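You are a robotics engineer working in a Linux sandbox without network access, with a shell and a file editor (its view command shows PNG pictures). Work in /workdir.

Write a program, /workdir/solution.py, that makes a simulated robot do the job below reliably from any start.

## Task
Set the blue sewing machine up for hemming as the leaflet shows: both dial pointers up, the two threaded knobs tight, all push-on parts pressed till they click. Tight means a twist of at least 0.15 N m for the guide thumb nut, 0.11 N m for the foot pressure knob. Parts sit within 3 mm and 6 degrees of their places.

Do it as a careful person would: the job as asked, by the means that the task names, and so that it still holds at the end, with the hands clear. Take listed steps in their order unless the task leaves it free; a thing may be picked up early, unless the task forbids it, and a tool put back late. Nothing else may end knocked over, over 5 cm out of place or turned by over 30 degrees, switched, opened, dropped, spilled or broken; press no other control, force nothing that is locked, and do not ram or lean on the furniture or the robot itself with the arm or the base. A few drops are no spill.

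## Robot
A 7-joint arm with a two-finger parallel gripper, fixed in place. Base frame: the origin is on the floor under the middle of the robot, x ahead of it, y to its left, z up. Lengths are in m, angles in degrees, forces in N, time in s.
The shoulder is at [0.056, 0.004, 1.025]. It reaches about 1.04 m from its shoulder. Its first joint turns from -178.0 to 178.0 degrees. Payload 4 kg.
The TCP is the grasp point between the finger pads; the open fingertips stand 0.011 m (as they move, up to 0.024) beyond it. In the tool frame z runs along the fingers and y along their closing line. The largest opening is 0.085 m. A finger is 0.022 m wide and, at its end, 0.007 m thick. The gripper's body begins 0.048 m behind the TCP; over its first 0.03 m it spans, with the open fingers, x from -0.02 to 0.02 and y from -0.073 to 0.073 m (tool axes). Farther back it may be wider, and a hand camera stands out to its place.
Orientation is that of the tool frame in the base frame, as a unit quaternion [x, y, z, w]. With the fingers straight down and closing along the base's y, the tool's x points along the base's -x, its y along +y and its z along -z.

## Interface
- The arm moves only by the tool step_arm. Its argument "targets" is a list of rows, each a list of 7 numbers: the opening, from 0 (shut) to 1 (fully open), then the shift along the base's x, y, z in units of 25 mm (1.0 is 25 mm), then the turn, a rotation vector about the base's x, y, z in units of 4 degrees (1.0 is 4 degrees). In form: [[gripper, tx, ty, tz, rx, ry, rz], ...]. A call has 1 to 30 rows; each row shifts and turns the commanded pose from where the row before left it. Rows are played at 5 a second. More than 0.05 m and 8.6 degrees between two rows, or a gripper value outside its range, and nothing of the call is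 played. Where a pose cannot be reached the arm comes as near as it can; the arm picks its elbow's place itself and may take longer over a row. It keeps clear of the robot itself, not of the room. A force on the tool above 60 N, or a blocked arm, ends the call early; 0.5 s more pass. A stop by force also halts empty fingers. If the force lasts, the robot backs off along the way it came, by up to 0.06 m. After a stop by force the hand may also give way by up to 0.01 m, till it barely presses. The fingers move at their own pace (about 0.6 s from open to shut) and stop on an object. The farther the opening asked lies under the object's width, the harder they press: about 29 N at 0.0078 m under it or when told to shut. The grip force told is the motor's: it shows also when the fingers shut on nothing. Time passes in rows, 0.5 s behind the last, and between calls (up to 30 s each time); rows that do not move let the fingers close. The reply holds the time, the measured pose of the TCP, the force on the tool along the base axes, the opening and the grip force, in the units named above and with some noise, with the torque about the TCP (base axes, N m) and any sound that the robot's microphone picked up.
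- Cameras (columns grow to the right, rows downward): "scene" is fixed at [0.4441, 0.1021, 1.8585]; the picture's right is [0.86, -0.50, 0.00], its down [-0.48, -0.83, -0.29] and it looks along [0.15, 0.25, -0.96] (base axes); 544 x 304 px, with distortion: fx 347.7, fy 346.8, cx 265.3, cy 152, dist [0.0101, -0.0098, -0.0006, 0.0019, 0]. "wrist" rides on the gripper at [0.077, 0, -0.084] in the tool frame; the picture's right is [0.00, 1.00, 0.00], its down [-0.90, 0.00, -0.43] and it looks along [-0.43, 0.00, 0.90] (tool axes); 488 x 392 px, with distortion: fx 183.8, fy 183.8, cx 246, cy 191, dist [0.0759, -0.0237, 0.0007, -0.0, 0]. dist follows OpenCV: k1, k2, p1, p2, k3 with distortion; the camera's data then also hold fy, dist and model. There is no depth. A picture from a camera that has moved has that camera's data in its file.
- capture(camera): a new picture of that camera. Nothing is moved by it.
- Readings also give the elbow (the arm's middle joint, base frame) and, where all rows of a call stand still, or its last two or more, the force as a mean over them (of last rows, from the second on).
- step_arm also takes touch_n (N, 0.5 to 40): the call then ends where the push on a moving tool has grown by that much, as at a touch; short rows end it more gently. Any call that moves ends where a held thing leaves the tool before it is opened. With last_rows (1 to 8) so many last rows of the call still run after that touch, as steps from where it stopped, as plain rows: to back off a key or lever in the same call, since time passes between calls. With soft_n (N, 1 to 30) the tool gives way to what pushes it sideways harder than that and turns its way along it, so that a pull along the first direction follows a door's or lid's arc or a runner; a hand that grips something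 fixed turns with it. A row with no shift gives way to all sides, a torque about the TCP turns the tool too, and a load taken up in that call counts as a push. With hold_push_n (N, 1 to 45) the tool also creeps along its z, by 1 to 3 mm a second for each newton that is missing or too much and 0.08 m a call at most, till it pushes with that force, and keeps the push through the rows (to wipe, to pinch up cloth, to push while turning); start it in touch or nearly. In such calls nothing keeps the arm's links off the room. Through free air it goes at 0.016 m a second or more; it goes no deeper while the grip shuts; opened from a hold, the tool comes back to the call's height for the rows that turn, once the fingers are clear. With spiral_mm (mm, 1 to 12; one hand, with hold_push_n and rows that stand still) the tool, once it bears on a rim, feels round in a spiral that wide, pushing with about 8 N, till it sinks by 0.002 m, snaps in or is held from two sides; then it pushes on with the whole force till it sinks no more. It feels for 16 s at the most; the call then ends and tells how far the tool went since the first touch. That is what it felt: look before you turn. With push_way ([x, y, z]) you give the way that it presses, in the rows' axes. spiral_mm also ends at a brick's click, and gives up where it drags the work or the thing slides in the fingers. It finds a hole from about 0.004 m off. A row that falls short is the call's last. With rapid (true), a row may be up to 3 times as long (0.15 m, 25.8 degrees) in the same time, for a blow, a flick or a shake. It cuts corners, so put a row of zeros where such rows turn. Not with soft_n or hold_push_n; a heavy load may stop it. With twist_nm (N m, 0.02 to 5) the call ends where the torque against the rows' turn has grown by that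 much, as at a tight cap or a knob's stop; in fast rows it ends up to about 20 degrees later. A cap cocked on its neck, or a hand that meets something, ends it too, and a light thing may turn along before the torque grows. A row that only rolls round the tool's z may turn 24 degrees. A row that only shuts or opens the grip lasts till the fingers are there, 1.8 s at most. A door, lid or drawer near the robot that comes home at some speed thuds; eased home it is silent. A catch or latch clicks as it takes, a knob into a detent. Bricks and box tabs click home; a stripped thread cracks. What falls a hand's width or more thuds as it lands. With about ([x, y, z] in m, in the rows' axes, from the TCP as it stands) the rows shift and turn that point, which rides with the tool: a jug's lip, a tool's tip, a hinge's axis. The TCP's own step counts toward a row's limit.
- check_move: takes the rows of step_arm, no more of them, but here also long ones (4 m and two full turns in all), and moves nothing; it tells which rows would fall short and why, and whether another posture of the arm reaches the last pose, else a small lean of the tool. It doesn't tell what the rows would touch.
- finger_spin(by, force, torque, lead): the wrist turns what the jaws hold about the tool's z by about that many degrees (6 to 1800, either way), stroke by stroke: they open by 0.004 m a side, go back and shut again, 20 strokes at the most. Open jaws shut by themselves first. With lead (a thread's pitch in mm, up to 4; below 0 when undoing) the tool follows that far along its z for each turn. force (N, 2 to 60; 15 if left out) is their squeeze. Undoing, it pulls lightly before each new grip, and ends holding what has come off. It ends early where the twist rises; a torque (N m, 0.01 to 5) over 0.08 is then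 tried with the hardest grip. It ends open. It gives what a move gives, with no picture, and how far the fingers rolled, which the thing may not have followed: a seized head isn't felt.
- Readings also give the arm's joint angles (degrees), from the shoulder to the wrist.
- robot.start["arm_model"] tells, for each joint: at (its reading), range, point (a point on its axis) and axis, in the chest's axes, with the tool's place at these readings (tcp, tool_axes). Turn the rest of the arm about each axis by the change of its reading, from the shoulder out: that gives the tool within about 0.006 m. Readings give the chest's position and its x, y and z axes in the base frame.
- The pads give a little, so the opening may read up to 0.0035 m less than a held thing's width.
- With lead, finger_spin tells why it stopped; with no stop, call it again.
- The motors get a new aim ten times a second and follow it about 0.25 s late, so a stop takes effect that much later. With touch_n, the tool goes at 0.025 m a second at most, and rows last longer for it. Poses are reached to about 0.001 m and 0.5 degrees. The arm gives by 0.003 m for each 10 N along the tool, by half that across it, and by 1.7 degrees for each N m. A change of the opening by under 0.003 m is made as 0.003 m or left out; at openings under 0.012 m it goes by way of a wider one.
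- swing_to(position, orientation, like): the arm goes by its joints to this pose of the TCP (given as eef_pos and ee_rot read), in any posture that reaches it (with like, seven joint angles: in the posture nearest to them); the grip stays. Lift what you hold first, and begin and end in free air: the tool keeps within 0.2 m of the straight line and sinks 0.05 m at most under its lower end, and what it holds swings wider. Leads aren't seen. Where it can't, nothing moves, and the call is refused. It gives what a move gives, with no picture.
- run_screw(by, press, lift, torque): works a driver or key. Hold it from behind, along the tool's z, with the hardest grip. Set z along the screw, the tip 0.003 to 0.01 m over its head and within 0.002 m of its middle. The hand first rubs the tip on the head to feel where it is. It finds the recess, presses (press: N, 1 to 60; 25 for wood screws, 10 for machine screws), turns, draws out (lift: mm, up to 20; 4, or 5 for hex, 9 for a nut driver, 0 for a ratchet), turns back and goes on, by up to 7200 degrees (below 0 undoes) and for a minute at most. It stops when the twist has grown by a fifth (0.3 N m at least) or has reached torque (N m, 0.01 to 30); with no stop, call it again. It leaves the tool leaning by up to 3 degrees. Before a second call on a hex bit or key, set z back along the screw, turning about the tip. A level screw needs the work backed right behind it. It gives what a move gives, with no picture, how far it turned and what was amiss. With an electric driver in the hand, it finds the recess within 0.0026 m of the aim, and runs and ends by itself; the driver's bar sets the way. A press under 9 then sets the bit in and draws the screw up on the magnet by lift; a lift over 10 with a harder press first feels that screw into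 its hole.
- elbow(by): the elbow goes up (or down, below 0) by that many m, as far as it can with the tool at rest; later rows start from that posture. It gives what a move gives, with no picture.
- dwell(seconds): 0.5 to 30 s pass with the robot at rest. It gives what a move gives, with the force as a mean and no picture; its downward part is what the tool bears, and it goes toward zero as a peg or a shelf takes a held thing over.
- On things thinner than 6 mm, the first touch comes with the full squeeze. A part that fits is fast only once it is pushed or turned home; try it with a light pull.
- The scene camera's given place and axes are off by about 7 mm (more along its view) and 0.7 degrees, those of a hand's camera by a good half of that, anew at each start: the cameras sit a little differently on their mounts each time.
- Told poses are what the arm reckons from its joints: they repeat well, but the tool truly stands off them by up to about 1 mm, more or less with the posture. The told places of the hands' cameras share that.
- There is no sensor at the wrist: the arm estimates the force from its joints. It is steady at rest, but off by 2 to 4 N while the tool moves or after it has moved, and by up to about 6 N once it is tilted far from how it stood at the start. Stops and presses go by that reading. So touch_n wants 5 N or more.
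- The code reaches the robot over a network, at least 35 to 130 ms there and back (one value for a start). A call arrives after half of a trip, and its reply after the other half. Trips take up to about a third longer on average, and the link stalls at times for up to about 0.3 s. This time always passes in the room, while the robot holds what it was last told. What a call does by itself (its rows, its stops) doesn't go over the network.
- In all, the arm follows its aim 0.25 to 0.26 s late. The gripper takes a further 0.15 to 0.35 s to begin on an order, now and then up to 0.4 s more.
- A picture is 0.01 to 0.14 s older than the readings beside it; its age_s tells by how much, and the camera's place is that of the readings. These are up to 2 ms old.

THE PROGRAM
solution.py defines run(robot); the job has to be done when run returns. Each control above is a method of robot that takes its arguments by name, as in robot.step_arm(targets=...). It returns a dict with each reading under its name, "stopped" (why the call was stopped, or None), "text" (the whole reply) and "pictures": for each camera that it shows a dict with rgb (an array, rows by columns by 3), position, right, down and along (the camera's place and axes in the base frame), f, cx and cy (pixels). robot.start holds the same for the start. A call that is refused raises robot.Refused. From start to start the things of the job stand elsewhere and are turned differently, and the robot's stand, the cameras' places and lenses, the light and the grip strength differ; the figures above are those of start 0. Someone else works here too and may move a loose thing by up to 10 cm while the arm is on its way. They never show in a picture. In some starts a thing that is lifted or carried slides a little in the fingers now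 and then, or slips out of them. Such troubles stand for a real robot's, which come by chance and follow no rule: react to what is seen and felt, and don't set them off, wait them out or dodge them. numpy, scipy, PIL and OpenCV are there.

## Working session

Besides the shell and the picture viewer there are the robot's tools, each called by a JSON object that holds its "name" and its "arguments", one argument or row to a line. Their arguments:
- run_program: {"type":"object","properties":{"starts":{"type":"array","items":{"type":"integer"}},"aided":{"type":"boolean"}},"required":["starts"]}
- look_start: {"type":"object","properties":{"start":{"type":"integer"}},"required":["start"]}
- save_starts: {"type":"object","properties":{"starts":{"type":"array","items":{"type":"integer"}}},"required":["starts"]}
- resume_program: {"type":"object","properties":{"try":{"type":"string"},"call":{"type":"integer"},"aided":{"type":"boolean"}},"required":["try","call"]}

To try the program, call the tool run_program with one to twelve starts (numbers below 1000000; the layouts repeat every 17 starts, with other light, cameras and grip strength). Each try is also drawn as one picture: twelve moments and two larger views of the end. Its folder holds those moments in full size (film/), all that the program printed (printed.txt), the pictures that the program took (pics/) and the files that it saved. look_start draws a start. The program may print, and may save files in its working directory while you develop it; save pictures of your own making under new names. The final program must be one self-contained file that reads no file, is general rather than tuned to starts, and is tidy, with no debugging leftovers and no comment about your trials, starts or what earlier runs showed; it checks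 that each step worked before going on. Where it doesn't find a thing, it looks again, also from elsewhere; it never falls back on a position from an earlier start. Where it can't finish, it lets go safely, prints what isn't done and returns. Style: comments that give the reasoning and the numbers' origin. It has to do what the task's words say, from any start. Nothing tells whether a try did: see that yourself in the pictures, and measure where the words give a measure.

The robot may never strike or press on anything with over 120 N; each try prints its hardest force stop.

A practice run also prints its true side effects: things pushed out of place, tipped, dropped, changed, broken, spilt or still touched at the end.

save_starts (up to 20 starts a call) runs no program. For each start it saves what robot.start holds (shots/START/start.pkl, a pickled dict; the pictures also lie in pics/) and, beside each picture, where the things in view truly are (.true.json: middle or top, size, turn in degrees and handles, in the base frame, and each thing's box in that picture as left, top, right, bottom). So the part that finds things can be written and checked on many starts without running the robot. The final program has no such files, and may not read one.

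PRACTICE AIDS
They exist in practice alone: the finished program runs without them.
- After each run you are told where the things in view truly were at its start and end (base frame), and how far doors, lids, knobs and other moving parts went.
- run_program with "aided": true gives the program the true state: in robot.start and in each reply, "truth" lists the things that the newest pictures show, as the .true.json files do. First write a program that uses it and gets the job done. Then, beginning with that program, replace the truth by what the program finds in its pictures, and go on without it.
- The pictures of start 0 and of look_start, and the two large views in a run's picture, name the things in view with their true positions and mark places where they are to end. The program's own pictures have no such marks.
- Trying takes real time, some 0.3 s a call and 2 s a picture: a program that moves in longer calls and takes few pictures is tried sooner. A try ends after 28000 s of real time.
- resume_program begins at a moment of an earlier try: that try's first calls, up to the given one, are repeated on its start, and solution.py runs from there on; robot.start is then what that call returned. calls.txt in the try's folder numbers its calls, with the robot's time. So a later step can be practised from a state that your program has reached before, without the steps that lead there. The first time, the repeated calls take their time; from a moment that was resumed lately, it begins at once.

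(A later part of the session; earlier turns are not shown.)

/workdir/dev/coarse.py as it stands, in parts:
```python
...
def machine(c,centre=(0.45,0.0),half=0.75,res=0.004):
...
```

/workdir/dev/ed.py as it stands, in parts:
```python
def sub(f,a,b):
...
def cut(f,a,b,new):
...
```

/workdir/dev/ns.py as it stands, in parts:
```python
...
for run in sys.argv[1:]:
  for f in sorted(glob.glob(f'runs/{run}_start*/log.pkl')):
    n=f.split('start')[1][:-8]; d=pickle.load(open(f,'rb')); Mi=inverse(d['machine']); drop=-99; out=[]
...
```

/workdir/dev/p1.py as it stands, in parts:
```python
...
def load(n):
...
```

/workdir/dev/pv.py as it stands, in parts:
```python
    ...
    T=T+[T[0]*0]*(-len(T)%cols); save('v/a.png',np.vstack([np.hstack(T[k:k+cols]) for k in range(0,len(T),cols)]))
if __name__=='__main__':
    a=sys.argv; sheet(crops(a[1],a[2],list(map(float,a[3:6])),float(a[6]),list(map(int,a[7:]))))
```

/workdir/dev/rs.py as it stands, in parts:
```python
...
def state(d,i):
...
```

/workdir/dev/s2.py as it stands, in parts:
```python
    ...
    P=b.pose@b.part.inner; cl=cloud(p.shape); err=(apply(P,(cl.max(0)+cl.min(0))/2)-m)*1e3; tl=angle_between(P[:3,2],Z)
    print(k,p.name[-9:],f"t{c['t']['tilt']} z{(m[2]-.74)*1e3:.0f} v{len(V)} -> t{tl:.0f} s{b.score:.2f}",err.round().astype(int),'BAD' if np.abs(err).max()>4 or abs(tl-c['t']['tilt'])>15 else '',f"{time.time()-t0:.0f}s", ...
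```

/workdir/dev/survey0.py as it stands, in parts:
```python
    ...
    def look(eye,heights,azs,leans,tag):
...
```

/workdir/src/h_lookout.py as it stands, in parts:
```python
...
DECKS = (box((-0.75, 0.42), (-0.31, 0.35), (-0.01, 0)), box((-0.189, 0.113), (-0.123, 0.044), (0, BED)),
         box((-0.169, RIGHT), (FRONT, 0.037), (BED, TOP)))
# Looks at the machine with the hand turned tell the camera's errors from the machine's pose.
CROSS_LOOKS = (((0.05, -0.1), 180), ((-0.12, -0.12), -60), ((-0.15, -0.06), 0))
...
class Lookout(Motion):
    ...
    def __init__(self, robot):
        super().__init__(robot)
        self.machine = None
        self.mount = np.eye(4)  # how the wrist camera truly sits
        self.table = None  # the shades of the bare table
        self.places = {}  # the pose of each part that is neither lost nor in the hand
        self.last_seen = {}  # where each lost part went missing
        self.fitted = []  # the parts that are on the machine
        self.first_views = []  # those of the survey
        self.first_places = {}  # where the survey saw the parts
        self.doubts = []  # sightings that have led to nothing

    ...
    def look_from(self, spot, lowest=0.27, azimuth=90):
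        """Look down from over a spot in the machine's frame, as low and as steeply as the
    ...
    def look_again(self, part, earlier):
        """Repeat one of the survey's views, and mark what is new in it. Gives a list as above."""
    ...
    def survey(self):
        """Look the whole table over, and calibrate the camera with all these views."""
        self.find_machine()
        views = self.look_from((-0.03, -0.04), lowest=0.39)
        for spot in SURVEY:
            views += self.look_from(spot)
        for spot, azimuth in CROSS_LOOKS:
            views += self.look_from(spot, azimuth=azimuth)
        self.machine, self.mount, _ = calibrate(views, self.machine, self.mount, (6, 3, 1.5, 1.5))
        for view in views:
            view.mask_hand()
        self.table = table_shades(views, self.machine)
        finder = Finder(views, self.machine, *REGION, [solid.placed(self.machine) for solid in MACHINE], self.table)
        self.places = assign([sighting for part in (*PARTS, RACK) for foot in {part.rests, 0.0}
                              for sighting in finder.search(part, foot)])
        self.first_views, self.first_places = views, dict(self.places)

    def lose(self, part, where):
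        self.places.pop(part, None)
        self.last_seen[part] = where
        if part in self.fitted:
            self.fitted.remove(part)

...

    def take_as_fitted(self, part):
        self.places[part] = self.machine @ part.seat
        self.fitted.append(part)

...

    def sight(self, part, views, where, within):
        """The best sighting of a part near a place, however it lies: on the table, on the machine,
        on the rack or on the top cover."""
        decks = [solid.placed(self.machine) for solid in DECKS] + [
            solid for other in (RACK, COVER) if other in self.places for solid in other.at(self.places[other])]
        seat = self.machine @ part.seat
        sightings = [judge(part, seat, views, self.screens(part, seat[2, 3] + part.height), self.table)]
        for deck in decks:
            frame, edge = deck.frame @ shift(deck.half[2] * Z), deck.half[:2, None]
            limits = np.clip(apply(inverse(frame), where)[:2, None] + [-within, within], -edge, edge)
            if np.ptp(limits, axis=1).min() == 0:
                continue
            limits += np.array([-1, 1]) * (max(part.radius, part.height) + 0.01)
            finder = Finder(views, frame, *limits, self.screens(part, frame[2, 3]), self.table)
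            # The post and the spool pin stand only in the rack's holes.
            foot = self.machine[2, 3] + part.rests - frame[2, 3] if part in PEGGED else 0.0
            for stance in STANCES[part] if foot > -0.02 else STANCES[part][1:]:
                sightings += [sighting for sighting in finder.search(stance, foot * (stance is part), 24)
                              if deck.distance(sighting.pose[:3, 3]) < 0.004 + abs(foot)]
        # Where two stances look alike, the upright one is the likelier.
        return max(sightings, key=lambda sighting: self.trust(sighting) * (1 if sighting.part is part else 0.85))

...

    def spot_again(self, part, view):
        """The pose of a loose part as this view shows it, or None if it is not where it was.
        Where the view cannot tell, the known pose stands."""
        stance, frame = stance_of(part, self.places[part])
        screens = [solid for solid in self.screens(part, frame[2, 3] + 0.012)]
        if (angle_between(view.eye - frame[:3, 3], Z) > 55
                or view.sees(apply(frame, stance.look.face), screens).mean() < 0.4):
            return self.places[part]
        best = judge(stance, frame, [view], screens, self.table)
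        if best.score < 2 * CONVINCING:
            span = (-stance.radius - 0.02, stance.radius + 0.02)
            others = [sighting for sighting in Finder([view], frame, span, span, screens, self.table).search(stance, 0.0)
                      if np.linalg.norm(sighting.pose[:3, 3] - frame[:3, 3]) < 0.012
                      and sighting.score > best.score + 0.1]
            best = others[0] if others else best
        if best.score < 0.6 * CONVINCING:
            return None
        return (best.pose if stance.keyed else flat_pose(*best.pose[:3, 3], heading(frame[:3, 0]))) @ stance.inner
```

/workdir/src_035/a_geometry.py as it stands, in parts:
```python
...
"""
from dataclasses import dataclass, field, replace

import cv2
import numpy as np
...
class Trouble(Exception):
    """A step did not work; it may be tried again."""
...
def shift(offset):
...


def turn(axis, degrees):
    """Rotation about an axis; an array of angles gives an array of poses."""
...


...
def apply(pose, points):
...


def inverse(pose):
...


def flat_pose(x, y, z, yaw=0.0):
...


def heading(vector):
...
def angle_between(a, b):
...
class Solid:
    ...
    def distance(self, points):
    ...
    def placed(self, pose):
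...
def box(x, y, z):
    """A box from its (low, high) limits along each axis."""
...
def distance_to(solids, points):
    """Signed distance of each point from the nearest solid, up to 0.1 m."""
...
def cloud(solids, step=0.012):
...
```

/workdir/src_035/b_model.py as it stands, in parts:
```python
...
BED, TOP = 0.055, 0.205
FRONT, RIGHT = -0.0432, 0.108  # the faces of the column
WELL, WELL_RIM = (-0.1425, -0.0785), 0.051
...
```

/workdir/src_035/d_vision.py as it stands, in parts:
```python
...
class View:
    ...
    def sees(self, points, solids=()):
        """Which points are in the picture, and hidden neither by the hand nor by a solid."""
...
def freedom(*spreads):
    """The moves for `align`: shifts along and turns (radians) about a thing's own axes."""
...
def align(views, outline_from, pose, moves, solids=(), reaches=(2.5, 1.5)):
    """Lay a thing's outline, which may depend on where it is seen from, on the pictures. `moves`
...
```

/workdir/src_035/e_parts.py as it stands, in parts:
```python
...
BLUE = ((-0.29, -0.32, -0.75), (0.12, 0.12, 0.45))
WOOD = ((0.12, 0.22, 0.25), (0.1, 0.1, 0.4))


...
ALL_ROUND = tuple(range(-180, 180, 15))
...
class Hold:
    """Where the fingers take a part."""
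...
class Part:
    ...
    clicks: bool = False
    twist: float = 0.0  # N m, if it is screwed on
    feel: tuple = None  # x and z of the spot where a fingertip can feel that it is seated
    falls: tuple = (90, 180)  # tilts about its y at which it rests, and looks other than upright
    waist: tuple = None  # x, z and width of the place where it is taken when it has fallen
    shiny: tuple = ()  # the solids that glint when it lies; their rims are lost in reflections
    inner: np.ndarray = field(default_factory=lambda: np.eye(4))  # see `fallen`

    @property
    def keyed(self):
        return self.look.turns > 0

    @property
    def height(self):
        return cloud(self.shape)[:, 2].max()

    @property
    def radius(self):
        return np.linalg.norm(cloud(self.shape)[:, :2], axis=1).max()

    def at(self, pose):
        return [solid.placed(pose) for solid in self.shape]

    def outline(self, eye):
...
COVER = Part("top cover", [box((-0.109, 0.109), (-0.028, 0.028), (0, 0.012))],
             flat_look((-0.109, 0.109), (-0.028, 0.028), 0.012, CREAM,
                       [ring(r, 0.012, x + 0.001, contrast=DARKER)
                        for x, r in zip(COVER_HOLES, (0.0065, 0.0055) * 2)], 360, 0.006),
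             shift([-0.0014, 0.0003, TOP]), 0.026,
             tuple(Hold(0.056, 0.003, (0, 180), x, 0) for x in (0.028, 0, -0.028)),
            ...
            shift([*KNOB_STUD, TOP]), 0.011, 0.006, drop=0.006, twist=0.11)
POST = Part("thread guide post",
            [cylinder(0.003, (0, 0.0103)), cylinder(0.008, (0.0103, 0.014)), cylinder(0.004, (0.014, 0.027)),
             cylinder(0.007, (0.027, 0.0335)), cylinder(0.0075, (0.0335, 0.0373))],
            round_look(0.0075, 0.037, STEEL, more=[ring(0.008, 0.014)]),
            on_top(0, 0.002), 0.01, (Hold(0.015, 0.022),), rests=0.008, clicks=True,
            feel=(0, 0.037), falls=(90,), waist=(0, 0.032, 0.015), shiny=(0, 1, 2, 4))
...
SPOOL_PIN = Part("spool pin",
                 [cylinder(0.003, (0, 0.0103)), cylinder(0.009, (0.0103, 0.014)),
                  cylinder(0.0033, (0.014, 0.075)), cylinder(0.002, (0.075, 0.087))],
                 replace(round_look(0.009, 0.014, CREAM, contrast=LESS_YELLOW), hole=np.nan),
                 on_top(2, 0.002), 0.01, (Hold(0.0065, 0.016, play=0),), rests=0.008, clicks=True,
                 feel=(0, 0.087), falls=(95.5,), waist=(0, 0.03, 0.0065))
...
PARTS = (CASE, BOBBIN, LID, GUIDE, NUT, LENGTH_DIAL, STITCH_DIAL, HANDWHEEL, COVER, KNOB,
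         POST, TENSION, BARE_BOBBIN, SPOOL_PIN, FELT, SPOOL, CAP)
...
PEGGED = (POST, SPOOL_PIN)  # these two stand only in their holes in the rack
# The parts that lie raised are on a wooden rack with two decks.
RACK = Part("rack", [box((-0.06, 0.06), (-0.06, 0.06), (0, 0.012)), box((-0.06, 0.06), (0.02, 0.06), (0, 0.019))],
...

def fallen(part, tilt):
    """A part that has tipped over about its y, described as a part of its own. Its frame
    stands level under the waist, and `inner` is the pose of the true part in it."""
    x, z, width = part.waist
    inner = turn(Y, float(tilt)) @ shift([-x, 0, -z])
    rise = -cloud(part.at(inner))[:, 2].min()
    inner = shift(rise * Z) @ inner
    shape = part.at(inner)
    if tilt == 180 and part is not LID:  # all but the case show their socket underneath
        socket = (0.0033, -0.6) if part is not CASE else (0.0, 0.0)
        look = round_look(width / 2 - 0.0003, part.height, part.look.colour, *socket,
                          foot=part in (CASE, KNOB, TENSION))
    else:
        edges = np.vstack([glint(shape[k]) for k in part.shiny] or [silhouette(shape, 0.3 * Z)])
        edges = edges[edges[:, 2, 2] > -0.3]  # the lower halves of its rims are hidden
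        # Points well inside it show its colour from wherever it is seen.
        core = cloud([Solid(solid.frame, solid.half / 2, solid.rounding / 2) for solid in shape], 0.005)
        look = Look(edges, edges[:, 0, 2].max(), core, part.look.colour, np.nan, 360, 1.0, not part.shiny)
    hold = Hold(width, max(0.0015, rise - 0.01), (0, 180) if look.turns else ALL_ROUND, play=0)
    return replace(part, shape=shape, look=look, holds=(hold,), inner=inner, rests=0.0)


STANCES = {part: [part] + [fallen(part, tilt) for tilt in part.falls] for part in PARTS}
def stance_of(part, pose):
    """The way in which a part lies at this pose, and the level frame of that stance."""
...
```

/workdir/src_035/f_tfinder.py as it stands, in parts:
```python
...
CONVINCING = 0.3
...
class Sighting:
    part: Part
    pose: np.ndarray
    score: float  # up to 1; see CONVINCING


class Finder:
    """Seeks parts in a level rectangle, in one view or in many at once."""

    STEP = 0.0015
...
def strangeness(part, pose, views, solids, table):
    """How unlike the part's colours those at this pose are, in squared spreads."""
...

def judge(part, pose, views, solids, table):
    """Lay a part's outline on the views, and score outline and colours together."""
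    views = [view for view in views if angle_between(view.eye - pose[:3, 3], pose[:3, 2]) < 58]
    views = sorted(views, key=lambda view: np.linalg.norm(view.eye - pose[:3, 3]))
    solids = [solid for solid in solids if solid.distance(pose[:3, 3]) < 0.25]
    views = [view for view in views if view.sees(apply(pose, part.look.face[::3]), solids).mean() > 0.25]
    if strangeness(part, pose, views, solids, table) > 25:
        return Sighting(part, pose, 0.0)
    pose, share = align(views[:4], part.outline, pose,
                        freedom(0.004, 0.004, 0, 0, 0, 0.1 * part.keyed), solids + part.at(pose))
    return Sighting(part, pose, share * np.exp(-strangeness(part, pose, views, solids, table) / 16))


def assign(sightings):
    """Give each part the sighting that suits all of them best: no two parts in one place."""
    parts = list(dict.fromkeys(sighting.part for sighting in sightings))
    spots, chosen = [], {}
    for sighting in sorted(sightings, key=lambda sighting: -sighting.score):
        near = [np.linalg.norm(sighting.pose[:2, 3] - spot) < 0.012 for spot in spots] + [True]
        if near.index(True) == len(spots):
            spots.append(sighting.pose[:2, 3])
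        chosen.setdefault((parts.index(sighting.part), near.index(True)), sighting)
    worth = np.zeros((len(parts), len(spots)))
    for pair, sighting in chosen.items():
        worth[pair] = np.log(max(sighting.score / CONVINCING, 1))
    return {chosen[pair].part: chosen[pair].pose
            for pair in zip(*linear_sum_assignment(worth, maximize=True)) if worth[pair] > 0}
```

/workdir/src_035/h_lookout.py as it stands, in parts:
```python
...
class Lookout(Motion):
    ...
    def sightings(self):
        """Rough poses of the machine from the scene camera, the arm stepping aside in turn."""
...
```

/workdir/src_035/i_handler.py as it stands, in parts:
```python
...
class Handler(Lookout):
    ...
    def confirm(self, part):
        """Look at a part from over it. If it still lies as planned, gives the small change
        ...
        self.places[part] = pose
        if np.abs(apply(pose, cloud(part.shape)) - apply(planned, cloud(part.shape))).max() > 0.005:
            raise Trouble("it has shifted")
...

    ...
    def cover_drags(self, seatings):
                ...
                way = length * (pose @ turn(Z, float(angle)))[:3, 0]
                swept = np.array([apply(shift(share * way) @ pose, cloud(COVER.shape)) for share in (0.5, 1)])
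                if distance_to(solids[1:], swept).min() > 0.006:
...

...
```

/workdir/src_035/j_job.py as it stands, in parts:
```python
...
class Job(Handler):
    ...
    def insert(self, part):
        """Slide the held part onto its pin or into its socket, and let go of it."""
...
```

View /workdir/v/a.png

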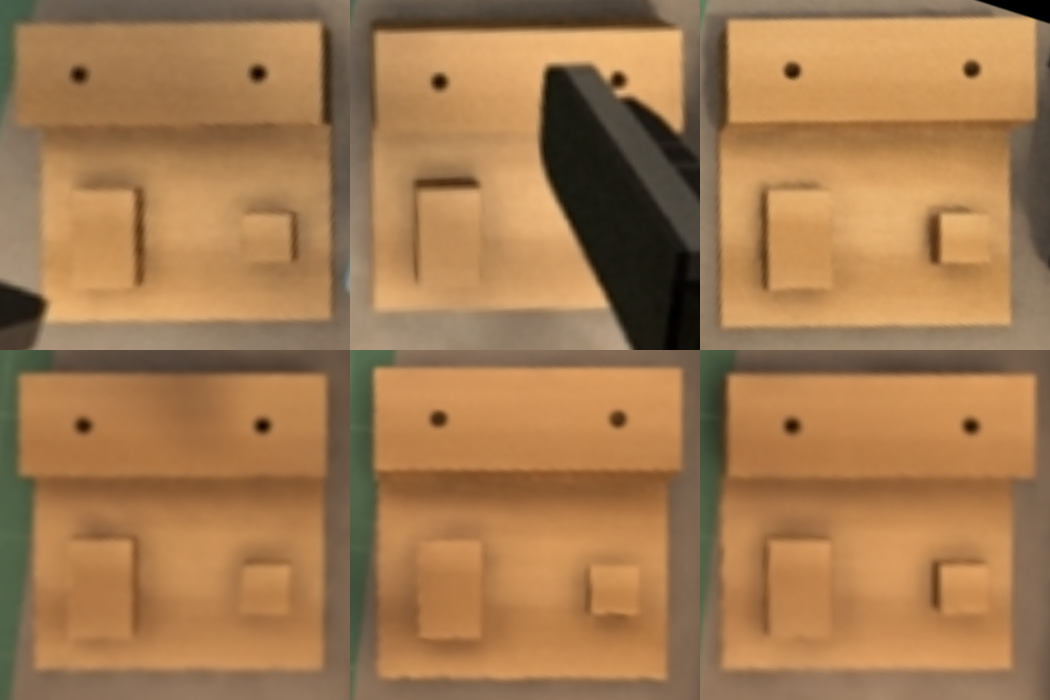

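```bash
cd /workdir; cat > /tmp/e.py <<'E'
import sys; sys.path.insert(0,'dev')
from ed import *
# parts
cut('e_parts.py','# The parts that lie raised are on a wooden rack','def fallen(','''# The rack: a base, a deck with those two holes on its x axis, and pads for the bobbin cover and the felt.
RACK = Part("rack", [box((-0.06, 0.06), (-0.1, 0.02), (0, 0.004)), box((-0.06, 0.06), (-0.02, 0.02), (0, 0.018)),
                     box((-0.0425, -0.0175), (-0.0855, -0.046), (0, 0.012)),
                     box((0.0265, 0.0455), (-0.0755, -0.056), (0, 0.012))], None)


''')
sub('e_parts.py','''WOOD = ((0.12, 0.22, 0.25), (0.1, 0.1, 0.4))
''','')
sub('e_parts.py','''    hole = Hold(width''' if False else '''    hold = Hold(width, max(0.0015, rise - 0.01), (0, 180) if look.turns else ALL_ROUND, play=0)
    return replace(part, shape=shape, look=look, holds=(hold,), inner=inner, rests=0.0)''','''    holds = [Hold(width, max(0.0015, rise - 0.01), (0, 180) if look.turns else ALL_ROUND, play=0)]
    if tilt == 90:  # it can also be moved by its ends
        holds.append(Hold(part.height, holds[0].low, (-90, 90), part.height / 2 - z, 0))
    return replace(part, shape=shape, look=look, holds=tuple(holds), inner=inner, rests=0.0)''')
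# finder
cut('f_tfinder.py','def judge(','def assign(','''def judge(part, pose, views, solids, table, leaning=False):
    """Lay a part's outline on the views, and score outline and colours together.
    A part that may be `leaning` on something is free to rise and tilt as well."""
    views = [view for view in views if angle_between(view.eye - pose[:3, 3], pose[:3, 2]) < 58]
    views = sorted(views, key=lambda view: np.linalg.norm(view.eye - pose[:3, 3]))
    solids = [solid for solid in solids if solid.distance(pose[:3, 3]) < 0.25]
    views = [view for view in views if view.sees(apply(pose, part.look.face[::3]), solids).mean() > 0.25]
    if strangeness(part, pose, views, solids, table) > 25:
        return Sighting(part, pose, 0.0)
    moves = freedom(0.004, 0.004, 0.006 * leaning, 0.15 * leaning, 0.15 * leaning, 0.1 * part.keyed)
    for reaches in ((7, 5), (4, 2.5), (2.5, 1.5)) if leaning else ((2.5, 1.5),):
        pose, share = align(views[:4], part.outline, pose, moves, solids + part.at(pose), reaches)
    return Sighting(part, pose, share * np.exp(-strangeness(part, pose, views, solids, table) / 16))


''')
# lookout
sub('h_lookout.py','''         box((-0.169, RIGHT), (FRONT, 0.037), (BED, TOP)))
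''','''         box((-0.166, -0.119), (-0.1063, -0.0507), (0, WELL_RIM)), box((-0.169, RIGHT), (FRONT, 0.037), (BED, TOP)))
''')
sub('h_lookout.py','''        self.last_seen = {}  # where each lost part went missing''','''        self.last_seen = {}  # the pose in which each lost part went missing''')
sub('h_lookout.py','''        self.places = assign([sighting for part in (*PARTS, RACK) for foot in {part.rests, 0.0}
                              for sighting in finder.search(part, foot)])
''','''        self.places = assign([sighting for part in PARTS for foot in {part.rests, 0.0}
                              for sighting in finder.search(part, foot)])
        if POST in self.places and SPOOL_PIN in self.places:
            post, pin = (self.places[part][:3, 3] for part in PEGGED)
            self.places[RACK] = flat_pose(*(post + pin)[:2] / 2, self.machine[2, 3], heading(pin - post))
''')
cut('h_lookout.py','    def lose(self','    def take_as_fitted','''    def lose(self, part, pose):
        self.places.pop(part, None)
        self.last_seen[part] = pose
        if part in self.fitted:
            self.fitted.remove(part)

    def doubt(self, part):
        """The part may not be where or how it was seen: seek it anew, and trust that sighting less."""
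        self.doubts.append(Sighting(*stance_of(part, self.places[part]), 0.0))
        self.lose(part, self.places[part])

    def trust(self, part, sighting):
        """A sighting's score, less for each time that the like of it has led to nothing, and less
        the farther the part would have had to tip since it was lost."""
        stance, pose = sighting.part, sighting.pose
        failures = sum(
            doubt.part is stance and np.linalg.norm((doubt.pose - pose)[:3, 3] * [1, 1, 3]) < 0.012
            and (not stance.keyed or angle_between(doubt.pose[:3, 0], pose[:3, 0]) < 30) for doubt in self.doubts)
        tip = angle_between((pose @ stance.inner)[:3, 2], self.last_seen.get(part, self.machine)[:3, 2])
        return sighting.score * 0.6 ** failures * (1 - 0.2 * tip / 180)

''')
cut('h_lookout.py','    def sight(self','    def spot_again','''    def sightings(self, part, views, where, within):
        """The best sighting of a part for each place near `where`, the likeliest first. It may lie
        in any way on the table, the machine, the rack or the top cover, or have landed on its seat."""
        decks = [solid.placed(self.machine) for solid in DECKS] + [
            solid for other in (RACK, COVER) if other in self.places for solid in other.at(self.places[other])]
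        found = []
        for share in (0, 0.5, 1):
            seat = self.machine @ part.seat @ shift(share * min(part.entry, 0.012) * Z)
            if np.linalg.norm((seat[:3, 3] - where)[:2]) < within + 0.01:
                found.append(judge(part, seat, views, self.screens(part, seat[2, 3] + part.height), self.table))
        for deck in decks:
            frame, edge = deck.frame @ shift(deck.half[2] * Z), deck.half[:2, None]
            limits = np.clip(apply(inverse(frame), where)[:2, None] + [-within, within], -edge, edge)
            if np.ptp(limits, axis=1).min() == 0:
                continue
            limits += np.array([-1, 1]) * (max(part.radius, part.height) + 0.01)
            screens = self.screens(part, frame[2, 3])
            finder = Finder(views, frame, *limits, screens, self.table)
            # The post and the spool pin stand only in the rack's holes.
            foot = self.machine[2, 3] + part.rests - frame[2, 3] if part in PEGGED else 0.0
            for stance in STANCES[part] if foot > -0.02 else STANCES[part][1:]:
                found += [sighting for sighting in finder.search(stance, foot * (stance is part), 24)
                          if deck.distance(sighting.pose[:3, 3]) < 0.004 + abs(foot)
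                          and np.abs((sighting.middle - where)[:2]).max() < within + 0.005
                          and distance_to(screens, sighting.middle[None])[0] > 0]
        best = []
        for sighting in sorted(found, key=lambda sighting: -self.trust(part, sighting)):
            if all(np.linalg.norm((sighting.middle - other.middle)[:2]) > 0.02 for other in best):
                best.append(sighting)
        return best

    def polish(self, part, sighting, views):
        """Try whether a sighting fits better end for end, or leaning on something."""
        stance, pose, screens = sighting.part, sighting.pose, self.screens(part, sighting.middle[2] + 0.012)
        if stance is not part and stance.keyed:
            turned = shift(sighting.middle) @ turn(Z, 180.0) @ shift(-sighting.middle) @ pose
            sighting = max(sighting, judge(stance, turned, views, screens, self.table),
                           key=lambda sighting: self.trust(part, sighting))
        leaning = judge(stance, sighting.pose, views, screens, self.table, leaning=True)
        return leaning if leaning.score > sighting.score + 0.1 else sighting

    def look_closer(self, part, rough):
        """A sighting as it stands after looks from four sides, as near as the hand can get."""
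        x, y, z = apply(inverse(self.machine), rough.middle)
        views = [view for offset in ((-0.05, -0.04), (-0.05, 0.04), (0.05, 0.04), (0.05, -0.04))
                 for view in self.look_from(np.add((x, y), offset), 0.17 + z)]
        for fine in self.sightings(part, views, rough.middle, 0.012)[:1] if views else ():
            fine = self.polish(part, fine, views)
            if fine.score > rough.score / 2:
                return replace(fine, score=(2 * fine.score + rough.score) / 3)
        return replace(rough, score=rough.score * 0.6)

    def search(self, part):
        """Seek a lost part among what has changed since the survey: first round where it went missing,
        then everywhere. What does not show plainly is looked at from close by."""
        where, views, tried = self.last_seen.get(part, self.machine)[:3, 3], [], []
        looks = sorted(self.first_views, key=lambda view: np.linalg.norm((view.eye - where)[:2]))
        for some, within in ((looks[:4], 0.16), (looks[4:], 2.0)):
            views += [view for look in some for view in self.look_again(part, look)]
            for rough in self.sightings(part, views, where, within)[:3] if views else ():
                trust = self.trust(part, rough)
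                if trust > 2 * CONVINCING:
                    return self.accept(part, self.polish(part, rough, views))
                if trust > CONVINCING / 2 and all(np.linalg.norm(rough.middle - other.middle) > 0.015 for other in tried):
                    tried.append(self.look_closer(part, rough))
                    if self.trust(part, tried[-1]) > 1.2 * CONVINCING:
                        return self.accept(part, tried[-1])
        tried = [sighting for sighting in tried if self.trust(part, sighting) > CONVINCING / 2]
        if not tried:
            raise Trouble("it was not found")
        return self.accept(part, max(tried, key=lambda sighting: self.trust(part, sighting)))

    def accept(self, part, sighting):
        self.places[part] = sighting.pose @ sighting.part.inner
        x, y, z = apply(inverse(self.machine @ part.seat), self.places[part][:3, 3])
        if np.hypot(x, y) < 0.005 and z < part.entry + 0.004:
            self.take_as_fitted(part)

''')
sub('f_tfinder.py','''    score: float  # up to 1; see CONVINCING
''','''    score: float  # up to 1; see CONVINCING

    @property
    def middle(self):
        return apply(self.pose, self.part.middle)
''')
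sub('e_parts.py','''    @property
    def height(self):
        return cloud(self.shape)[:, 2].max()

    @property
    def radius(self):
        return np.linalg.norm(cloud(self.shape)[:, :2], axis=1).max()
''','''    @cached_property
    def points(self):
        return cloud(self.shape)

    @property
    def middle(self):
        return (self.points.min(0) + self.points.max(0)) / 2

    @property
    def height(self):
        return self.points[:, 2].max()

    @property
    def radius(self):
        return np.linalg.norm(self.points[:, :2], axis=1).max()
''')
sub('a_geometry.py','from dataclasses import dataclass, field, replace\n','from dataclasses import dataclass, field, replace\nfrom functools import cached_property\n')
cut('h_lookout.py','        if best.score < 0.6 * CONVINCING:\n            return None',None,'''        if best.score < 0.6 * CONVINCING:
            return None if stance is part and angle_between(frame[:3, 2], Z) < 3 else self.places[part]
        return (best.pose if stance.keyed else shift((best.pose - frame)[:3, 3]) @ frame) @ stance.inner
''')
sub('h_lookout.py','''        screens = [solid for solid in self.screens(part, frame[2, 3] + 0.012)]''','''        screens = self.screens(part, frame[2, 3] + 0.012)''')
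E
python3 /tmp/e.py; sed -i 's/cloud(part\.shape)/part.points/g; s/cloud(COVER\.shape)/COVER.points/g' src/i_handler.py src/j_job.py; grep -n "self.lose(" src/*.py; dev/build.sh
cat > dev/s6.py <<'E'
# s6.py k n [regex]: first-stage sightings on logged searches
from rs import *
def fixrack(J,d):
    a,b=d['first']['thread guide post'][:3,3],d['first']['spool pin'][:3,3]; J.places[RACK]=flat_pose(*(a+b)[:2]/2,J.machine[2,3],heading(b-a))
def cases(run='035'):
    for f in sorted(glob.glob(f'runs/{run}_start*/log.pkl')):
        d=pickle.load(open(f,'rb')); n=f.split('start')[1][:-8]; seen=[]
        for s in d['sights']:
            t=s['truth']
            if t is None or t['centre'][2]<.7 or 'earlier' not in d['log'][s['views'][0]] and len(s['views'])!=4: continue
            key=(s['part'],tuple(np.round(t['centre'],2)))
            if key in seen or (np.abs(apply(inverse(d['machine']),t['centre'])-apply(inverse(d['machine']),s['where']))[:2].max()>s['within']): continue
            seen.append(key); yield n,d,s
def err(p,b,t):
    P=b.pose@b.part.inner; return ((apply(P,p.middle)-t['centre'])*1e3).round().astype(int),round(angle_between(P[:3,2],Z))
if __name__=='__main__':
  for k,(n,d,s) in enumerate(cases()):
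    if k%int(sys.argv[2])!=int(sys.argv[1]) or len(sys.argv)>3 and not re.search(sys.argv[3],n+s['part']): continue
    p=byname[s['part']]; J=state(d,s['views'][0]); fixrack(J,d); V=[view(d,i,p) for i in s['views']]; t=s['truth']; t0=time.time()
    S=J.sightings(p,V,s['where'],s['within']); r=[i for i,b in enumerate(S) if np.abs(err(p,b,t)[0][:2]).max()<12][:1]
    o=f"{n} {p.name[-8:]} t{t['tilt']} rank{r}"
    if r:
        b=S[r[0]]; q=J.polish(p,b,V); o+=f" s{b.score:.2f} {err(p,b,t)}"+(f" -> s{q.score:.2f} {err(p,q,t)}" if q is not b else '')
    print(o.replace('array',''),'false',[round(b.score,2) for i,b in enumerate(S[:2]) if [i]!=r][:1],f"{time.time()-t0:.0f}s",flush=True)
E
export OMP_NUM_THREADS=1 OPENBLAS_NUM_THREADS=1; (python3 dev/s6.py 0 2 > /tmp/o0 2>&1 & python3 dev/s6.py 1 2 > /tmp/o1 2>&1; wait); cat /tmp/o0 /tmp/o1 | sort -k2 | sed 's/  */ /g'
```

```text
src/h_lookout.py:125:        self.lose(part, self.places[part])
src/i_handler.py:34:                self.lose(part, foot)
src/i_handler.py:145:            self.lose(part, frame[:3, 3])
src/j_job.py:82:            self.lose(part, self.places[part][:3, 3])
57 ad spool t0 rank[0] s0.93 (([ 0, -1, 0]), 0) false [0.26] 8s
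58 ad spool t90 rank[0] s0.63 (([ 0, 0, -1]), 90) -> s0.63 (([ 0, 0, -1]), 90) false [0.27] 14s
47 ad spool t90 rank[0] s0.67 (([ 0, -1, -1]), 90) -> s0.69 (([ 0, -1, -1]), 90) false [0.11] 6s
47 andwheel t0 rank[0] s0.62 (([2, 0, 0]), 0) false [0.27] 12s
54 andwheel t0 rank[0] s0.74 (([ 0, 1, -1]), 0) false [0.2] 52s
52 andwheel t0 rank[0] s0.76 (([0, 0, 0]), 0) false [0.05] 5s
49 andwheel t0 rank[0] s0.80 (([-1, 1, -1]), 0) false [0.02] 7s
55 andwheel t180 rank[0] s0.73 (([ 0, 0, -1]), 180) false [0.14] 8s
55 andwheel t90 rank[0] s0.41 (([-1, -7, -2]), 90) -> s0.52 (([-4, 7, -7]), 97) false [0.23] 44s
55 andwheel t90 rank[0] s0.49 (([ 0, 0, -1]), 90) false [0.14] 7s
55 andwheel t90 rank[0] s0.57 (([-1, 0, -2]), 90) false [0.14] 7s
55 andwheel t90 rank[0] s0.68 (([ 0, 0, -2]), 90) -> s0.68 (([ 0, 0, -2]), 90) false [0.14] 9s
47 bin case t0 rank[0] s0.70 (([1, 0, 0]), 0) false [0.0] 3s
57 bin case t0 rank[0] s0.77 (([1, 0, 0]), 0) false [0.12] 5s
47 bin case t90 rank[0] s0.79 (([ 1, -1, -1]), 90) false [0.03] 5s
58 d bobbin t0 rank[0] s0.87 (([ 1, 0, -1]), 0) false [0.09] 2s
50 d bobbin t0 rank[0] s0.90 (([ 0, 0, -1]), 0) false [0.02] 2s
58 d bobbin t3 rank[0] s0.87 (([1, 0, 0]), 0) false [0.09] 4s
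58 d bobbin t34 rank[0] s0.49 (([1, 2, 4]), 0) false [0.1] 2s
61 em guide t0 rank[0] s0.69 (([-1, -1, -1]), 0) false [0.35] 30s
50 em guide t0 rank[0] s0.72 (([ 0, 0, -1]), 0) false [0.41] 17s
54 em guide t0 rank[0] s0.73 (([ 0, 1, -1]), 0) false [0.4] 24s
57 em guide t0 rank[0] s0.75 (([ 0, -1, 0]), 0) false [0.49] 28s
49 em guide t0 rank[0] s0.77 (([ 0, 0, -1]), 0) false [0.44] 61s
55 em guide t0 rank[0] s0.81 (([ 0, 1, -1]), 0) false [0.5] 34s
58 em guide t0 rank[0] s0.82 (([ 0, 0, -1]), 0) false [0.41] 35s
54 em guide t4 rank[0] s0.55 (([-1, 0, -4]), 0) -> s0.75 (([ 0, 1, -2]), 5) false [0.23] 37s
52 gth dial t0 rank[0] s0.56 (([ 0, -1, 0]), 0) false [0.04] 4s
47 gth dial t0 rank[0] s0.63 (([-1, -1, 0]), 0) false [0.11] 5s
61 gth dial t39 rank[0] s0.36 (([ -1, -1, -12]), 0) false [0.07] 8s
61 gth dial t90 rank[0] s0.51 (([ 0, -1, -1]), 90) false [0.08] 10s
50 humb nut t0 rank[0] s0.75 (([0, 0, 0]), 0) false [0.06] 2s
50 humb nut t0 rank[0] s0.78 (([0, 0, 0]), 0) false [0.12] 4s
49 ide post t90 rank[0] s0.43 (([-1, 1, -1]), 90) -> s0.54 (([ 0, 1, -2]), 92) false [0.09] 5s
47 ide post t90 rank[0] s0.48 (([1, 0, 0]), 90) false [0.21] 5s
55 ide post t90 rank[0] s0.50 (([ 0, 1, -1]), 90) false [0.17] 8s
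61 ide post t90 rank[0] s0.50 (([ 0, -1, -1]), 90) false [0.2] 8s
54 ide post t90 rank[0] s0.55 (([ 0, -1, -1]), 90) false [0.09] 7s
57 in cover t0 rank[0] s0.47 (([0, 0, 0]), 0) false [0.24] 15s
58 in cover t0 rank[0] s0.57 (([-1, 0, -1]), 0) false [0.26] 27s
54 in cover t0 rank[0] s0.76 (([ 0, 0, -1]), 0) false [0.23] 23s
49 in cover t0 rank[0] s0.79 (([ 0, 0, -1]), 0) false [0.23] 21s
47 in cover t0 rank[0] s0.79 (([ 2, -1, 0]), 0) false [0.15] 27s
50 in cover t0 rank[0] s0.85 (([ 0, -1, -1]), 0) false [0.15] 21s
52 in cover t16 rank[0] s0.63 (([ 1, -2, -7]), 0) -> s0.81 (([ 0, 0, -1]), 16) false [0.26] 12s
50 l bobbin t0 rank[0] s0.74 (([ 0, 1, -1]), 0) false [0.22] 1s
52 l bobbin t0 rank[0] s0.75 (([0, 0, 0]), 0) false [0.23] 1s
55 l bobbin t0 rank[0] s0.79 (([ 0, 0, -1]), 0) false [0.25] 2s
47 l bobbin t180 rank[0] s0.78 (([2, 0, 0]), 0) false [0.09] 1s
47 l bobbin t90 rank[0] s0.15 (([ 3, -2, 0]), 90) -> s0.16 (([ 2, -1, 0]), 90) false [] 0s
61 l bobbin t90 rank[0] s0.22 (([-1, 1, -1]), 90) -> s0.22 (([-1, 1, -1]), 90) false [0.21] 1s
54 on wheel t0 rank[0] s0.57 (([ 0, 0, -1]), 0) false [0.19] 4s
47 on wheel t0 rank[0] s0.57 (([2, 0, 0]), 0) false [0.22] 3s
50 on wheel t180 rank[0] s0.52 (([-1, 0, -1]), 180) false [] 1s
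50 on wheel t180 rank[0] s0.72 (([ 0, 0, -1]), 180) false [0.28] 3s
47 on wheel t180 rank[0] s0.72 (([1, 0, 0]), 180) false [0.16] 3s
47 on wheel t90 rank[0] s0.49 (([ 1, 0, -1]), 90) -> s0.53 (([ 2, 0, -1]), 90) false [0.18] 3s
50 on wheel t90 rank[0] s0.57 (([-1, -1, -1]), 90) -> s0.57 (([-1, -1, -1]), 90) false [0.26] 3s
58 ool felt t0 rank[0] s0.71 (([0, 0, 0]), 0) false [0.0] 0s
47 ool felt t0 rank[0] s0.80 (([2, 1, 0]), 0) false [0.0] 0s
61 ool felt t0 rank[0] s0.85 (([0, 0, 0]), 0) false [0.05] 2s
47 op cover t0 rank[0] s0.89 (([ 1, -1, 0]), 0) false [0.59] 11s
47 pool cap t0 rank[0] s0.67 (([ 0, -1, 0]), 0) false [0.03] 2s
52 pool cap t0 rank[0] s0.67 (([1, 0, 0]), 0) false [0.14] 5s
47 pool cap t0 rank[0] s0.69 (([ 1, -1, 0]), 0) false [0.11] 4s
57 pool cap t0 rank[0] s0.81 (([1, 0, 0]), 0) false [0.2] 13s
58 pool cap t0 rank[0] s0.87 (([ 0, 1, -1]), 0) false [0.08] 4s
57 pool pin t111 rank[0] s0.41 (([-7, 4, -7]), 96) -> s0.77 (([ 0, 0, -1]), 110) false [0.28] 42s
52 pool pin t95 rank[0] s0.64 (([1, 0, 0]), 96) false [0.43] 23s
57 pool pin t95 rank[0] s0.68 (([0, 0, 0]), 95) false [0.26] 52s
52 pool pin t96 rank[0] s0.63 (([1, 0, 1]), 96) false [0.47] 26s
54 tch dial t0 rank[0] s0.70 (([ 0, 0, -1]), 0) false [0.19] 8s
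57 tch dial t0 rank[0] s0.75 (([0, 1, 0]), 0) false [0.22] 4s
50 tch dial t0 rank[0] s0.80 (([ 0, 0, -1]), 0) false [0.4] 8s
54 tch dial t154 rank[0] s0.32 (([-2, 6, 2]), 90) -> s0.47 (([ 0, -1, -6]), 71) false [0.28] 8s
54 tch dial t180 rank[0] s0.85 (([ 0, 0, -1]), 180) false [0.19] 46s
54 tch dial t90 rank[0] s0.58 (([-1, 0, -2]), 90) false [0.11] 4s
58 ure knob t0 rank[0] s0.59 (([ 0, 0, -1]), 0) false [0.37] 11s
54 ure knob t0 rank[0] s0.63 (([ 0, 0, -1]), 0) false [0.3] 10s
49 ure knob t0 rank[0] s0.67 (([ 0, 0, -1]), 0) false [0.34] 3s
49 ure knob t0 rank[0] s0.68 (([ 0, 0, -1]), 0) false [0.37] 7s
54 ure knob t180 rank[0] s0.75 (([ 0, 0, -1]), 180) false [0.22] 9s
55 ure knob t180 rank[0] s0.78 (([ 0, 1, -1]), 180) false [0.46] 9s
61 ure knob t180 rank[0] s0.79 (([ 0, 0, -1]), 180) false [0.17] 4s
61 ure knob t180 rank[] false [0.26] 6s
61 ure knob t90 rank[0] s0.61 (([ 0, 0, -1]), 90) false [0.18] 3s
54 ure knob t90 rank[0] s0.64 (([ 0, 0, -2]), 90) -> s0.65 (([ 0, 0, -2]), 90) false [0.34] 6s
61 ure knob t90 rank[0] s0.64 (([ 0, 1, -2]), 90) false [0.18] 3s
55 ure knob t90 rank[0] s0.72 (([ 0, 0, -2]), 90) -> s0.73 (([ 0, 0, -2]), 90) false [0.21] 3s
```

```bash
cd /workdir && wc -l src/* && cat dev/build.sh
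```

```text
   263 src/a_geometry.py
    43 src/b_model.py
   251 src/c_motion.py
   224 src/d_vision.py
   249 src/e_parts.py
    84 src/f_sight.py
   149 src/f_tfinder.py
    99 src/g_plan.py
   242 src/h_lookout.py
   298 src/i_handler.py
   233 src/j_job.py
  2135 total
#!/bin/bash
# build.sh [dev tail]: concatenates src/*.py (+ a dev tail) into solution.py
cd /workdir; cat src/*.py "$@" > solution.py
```

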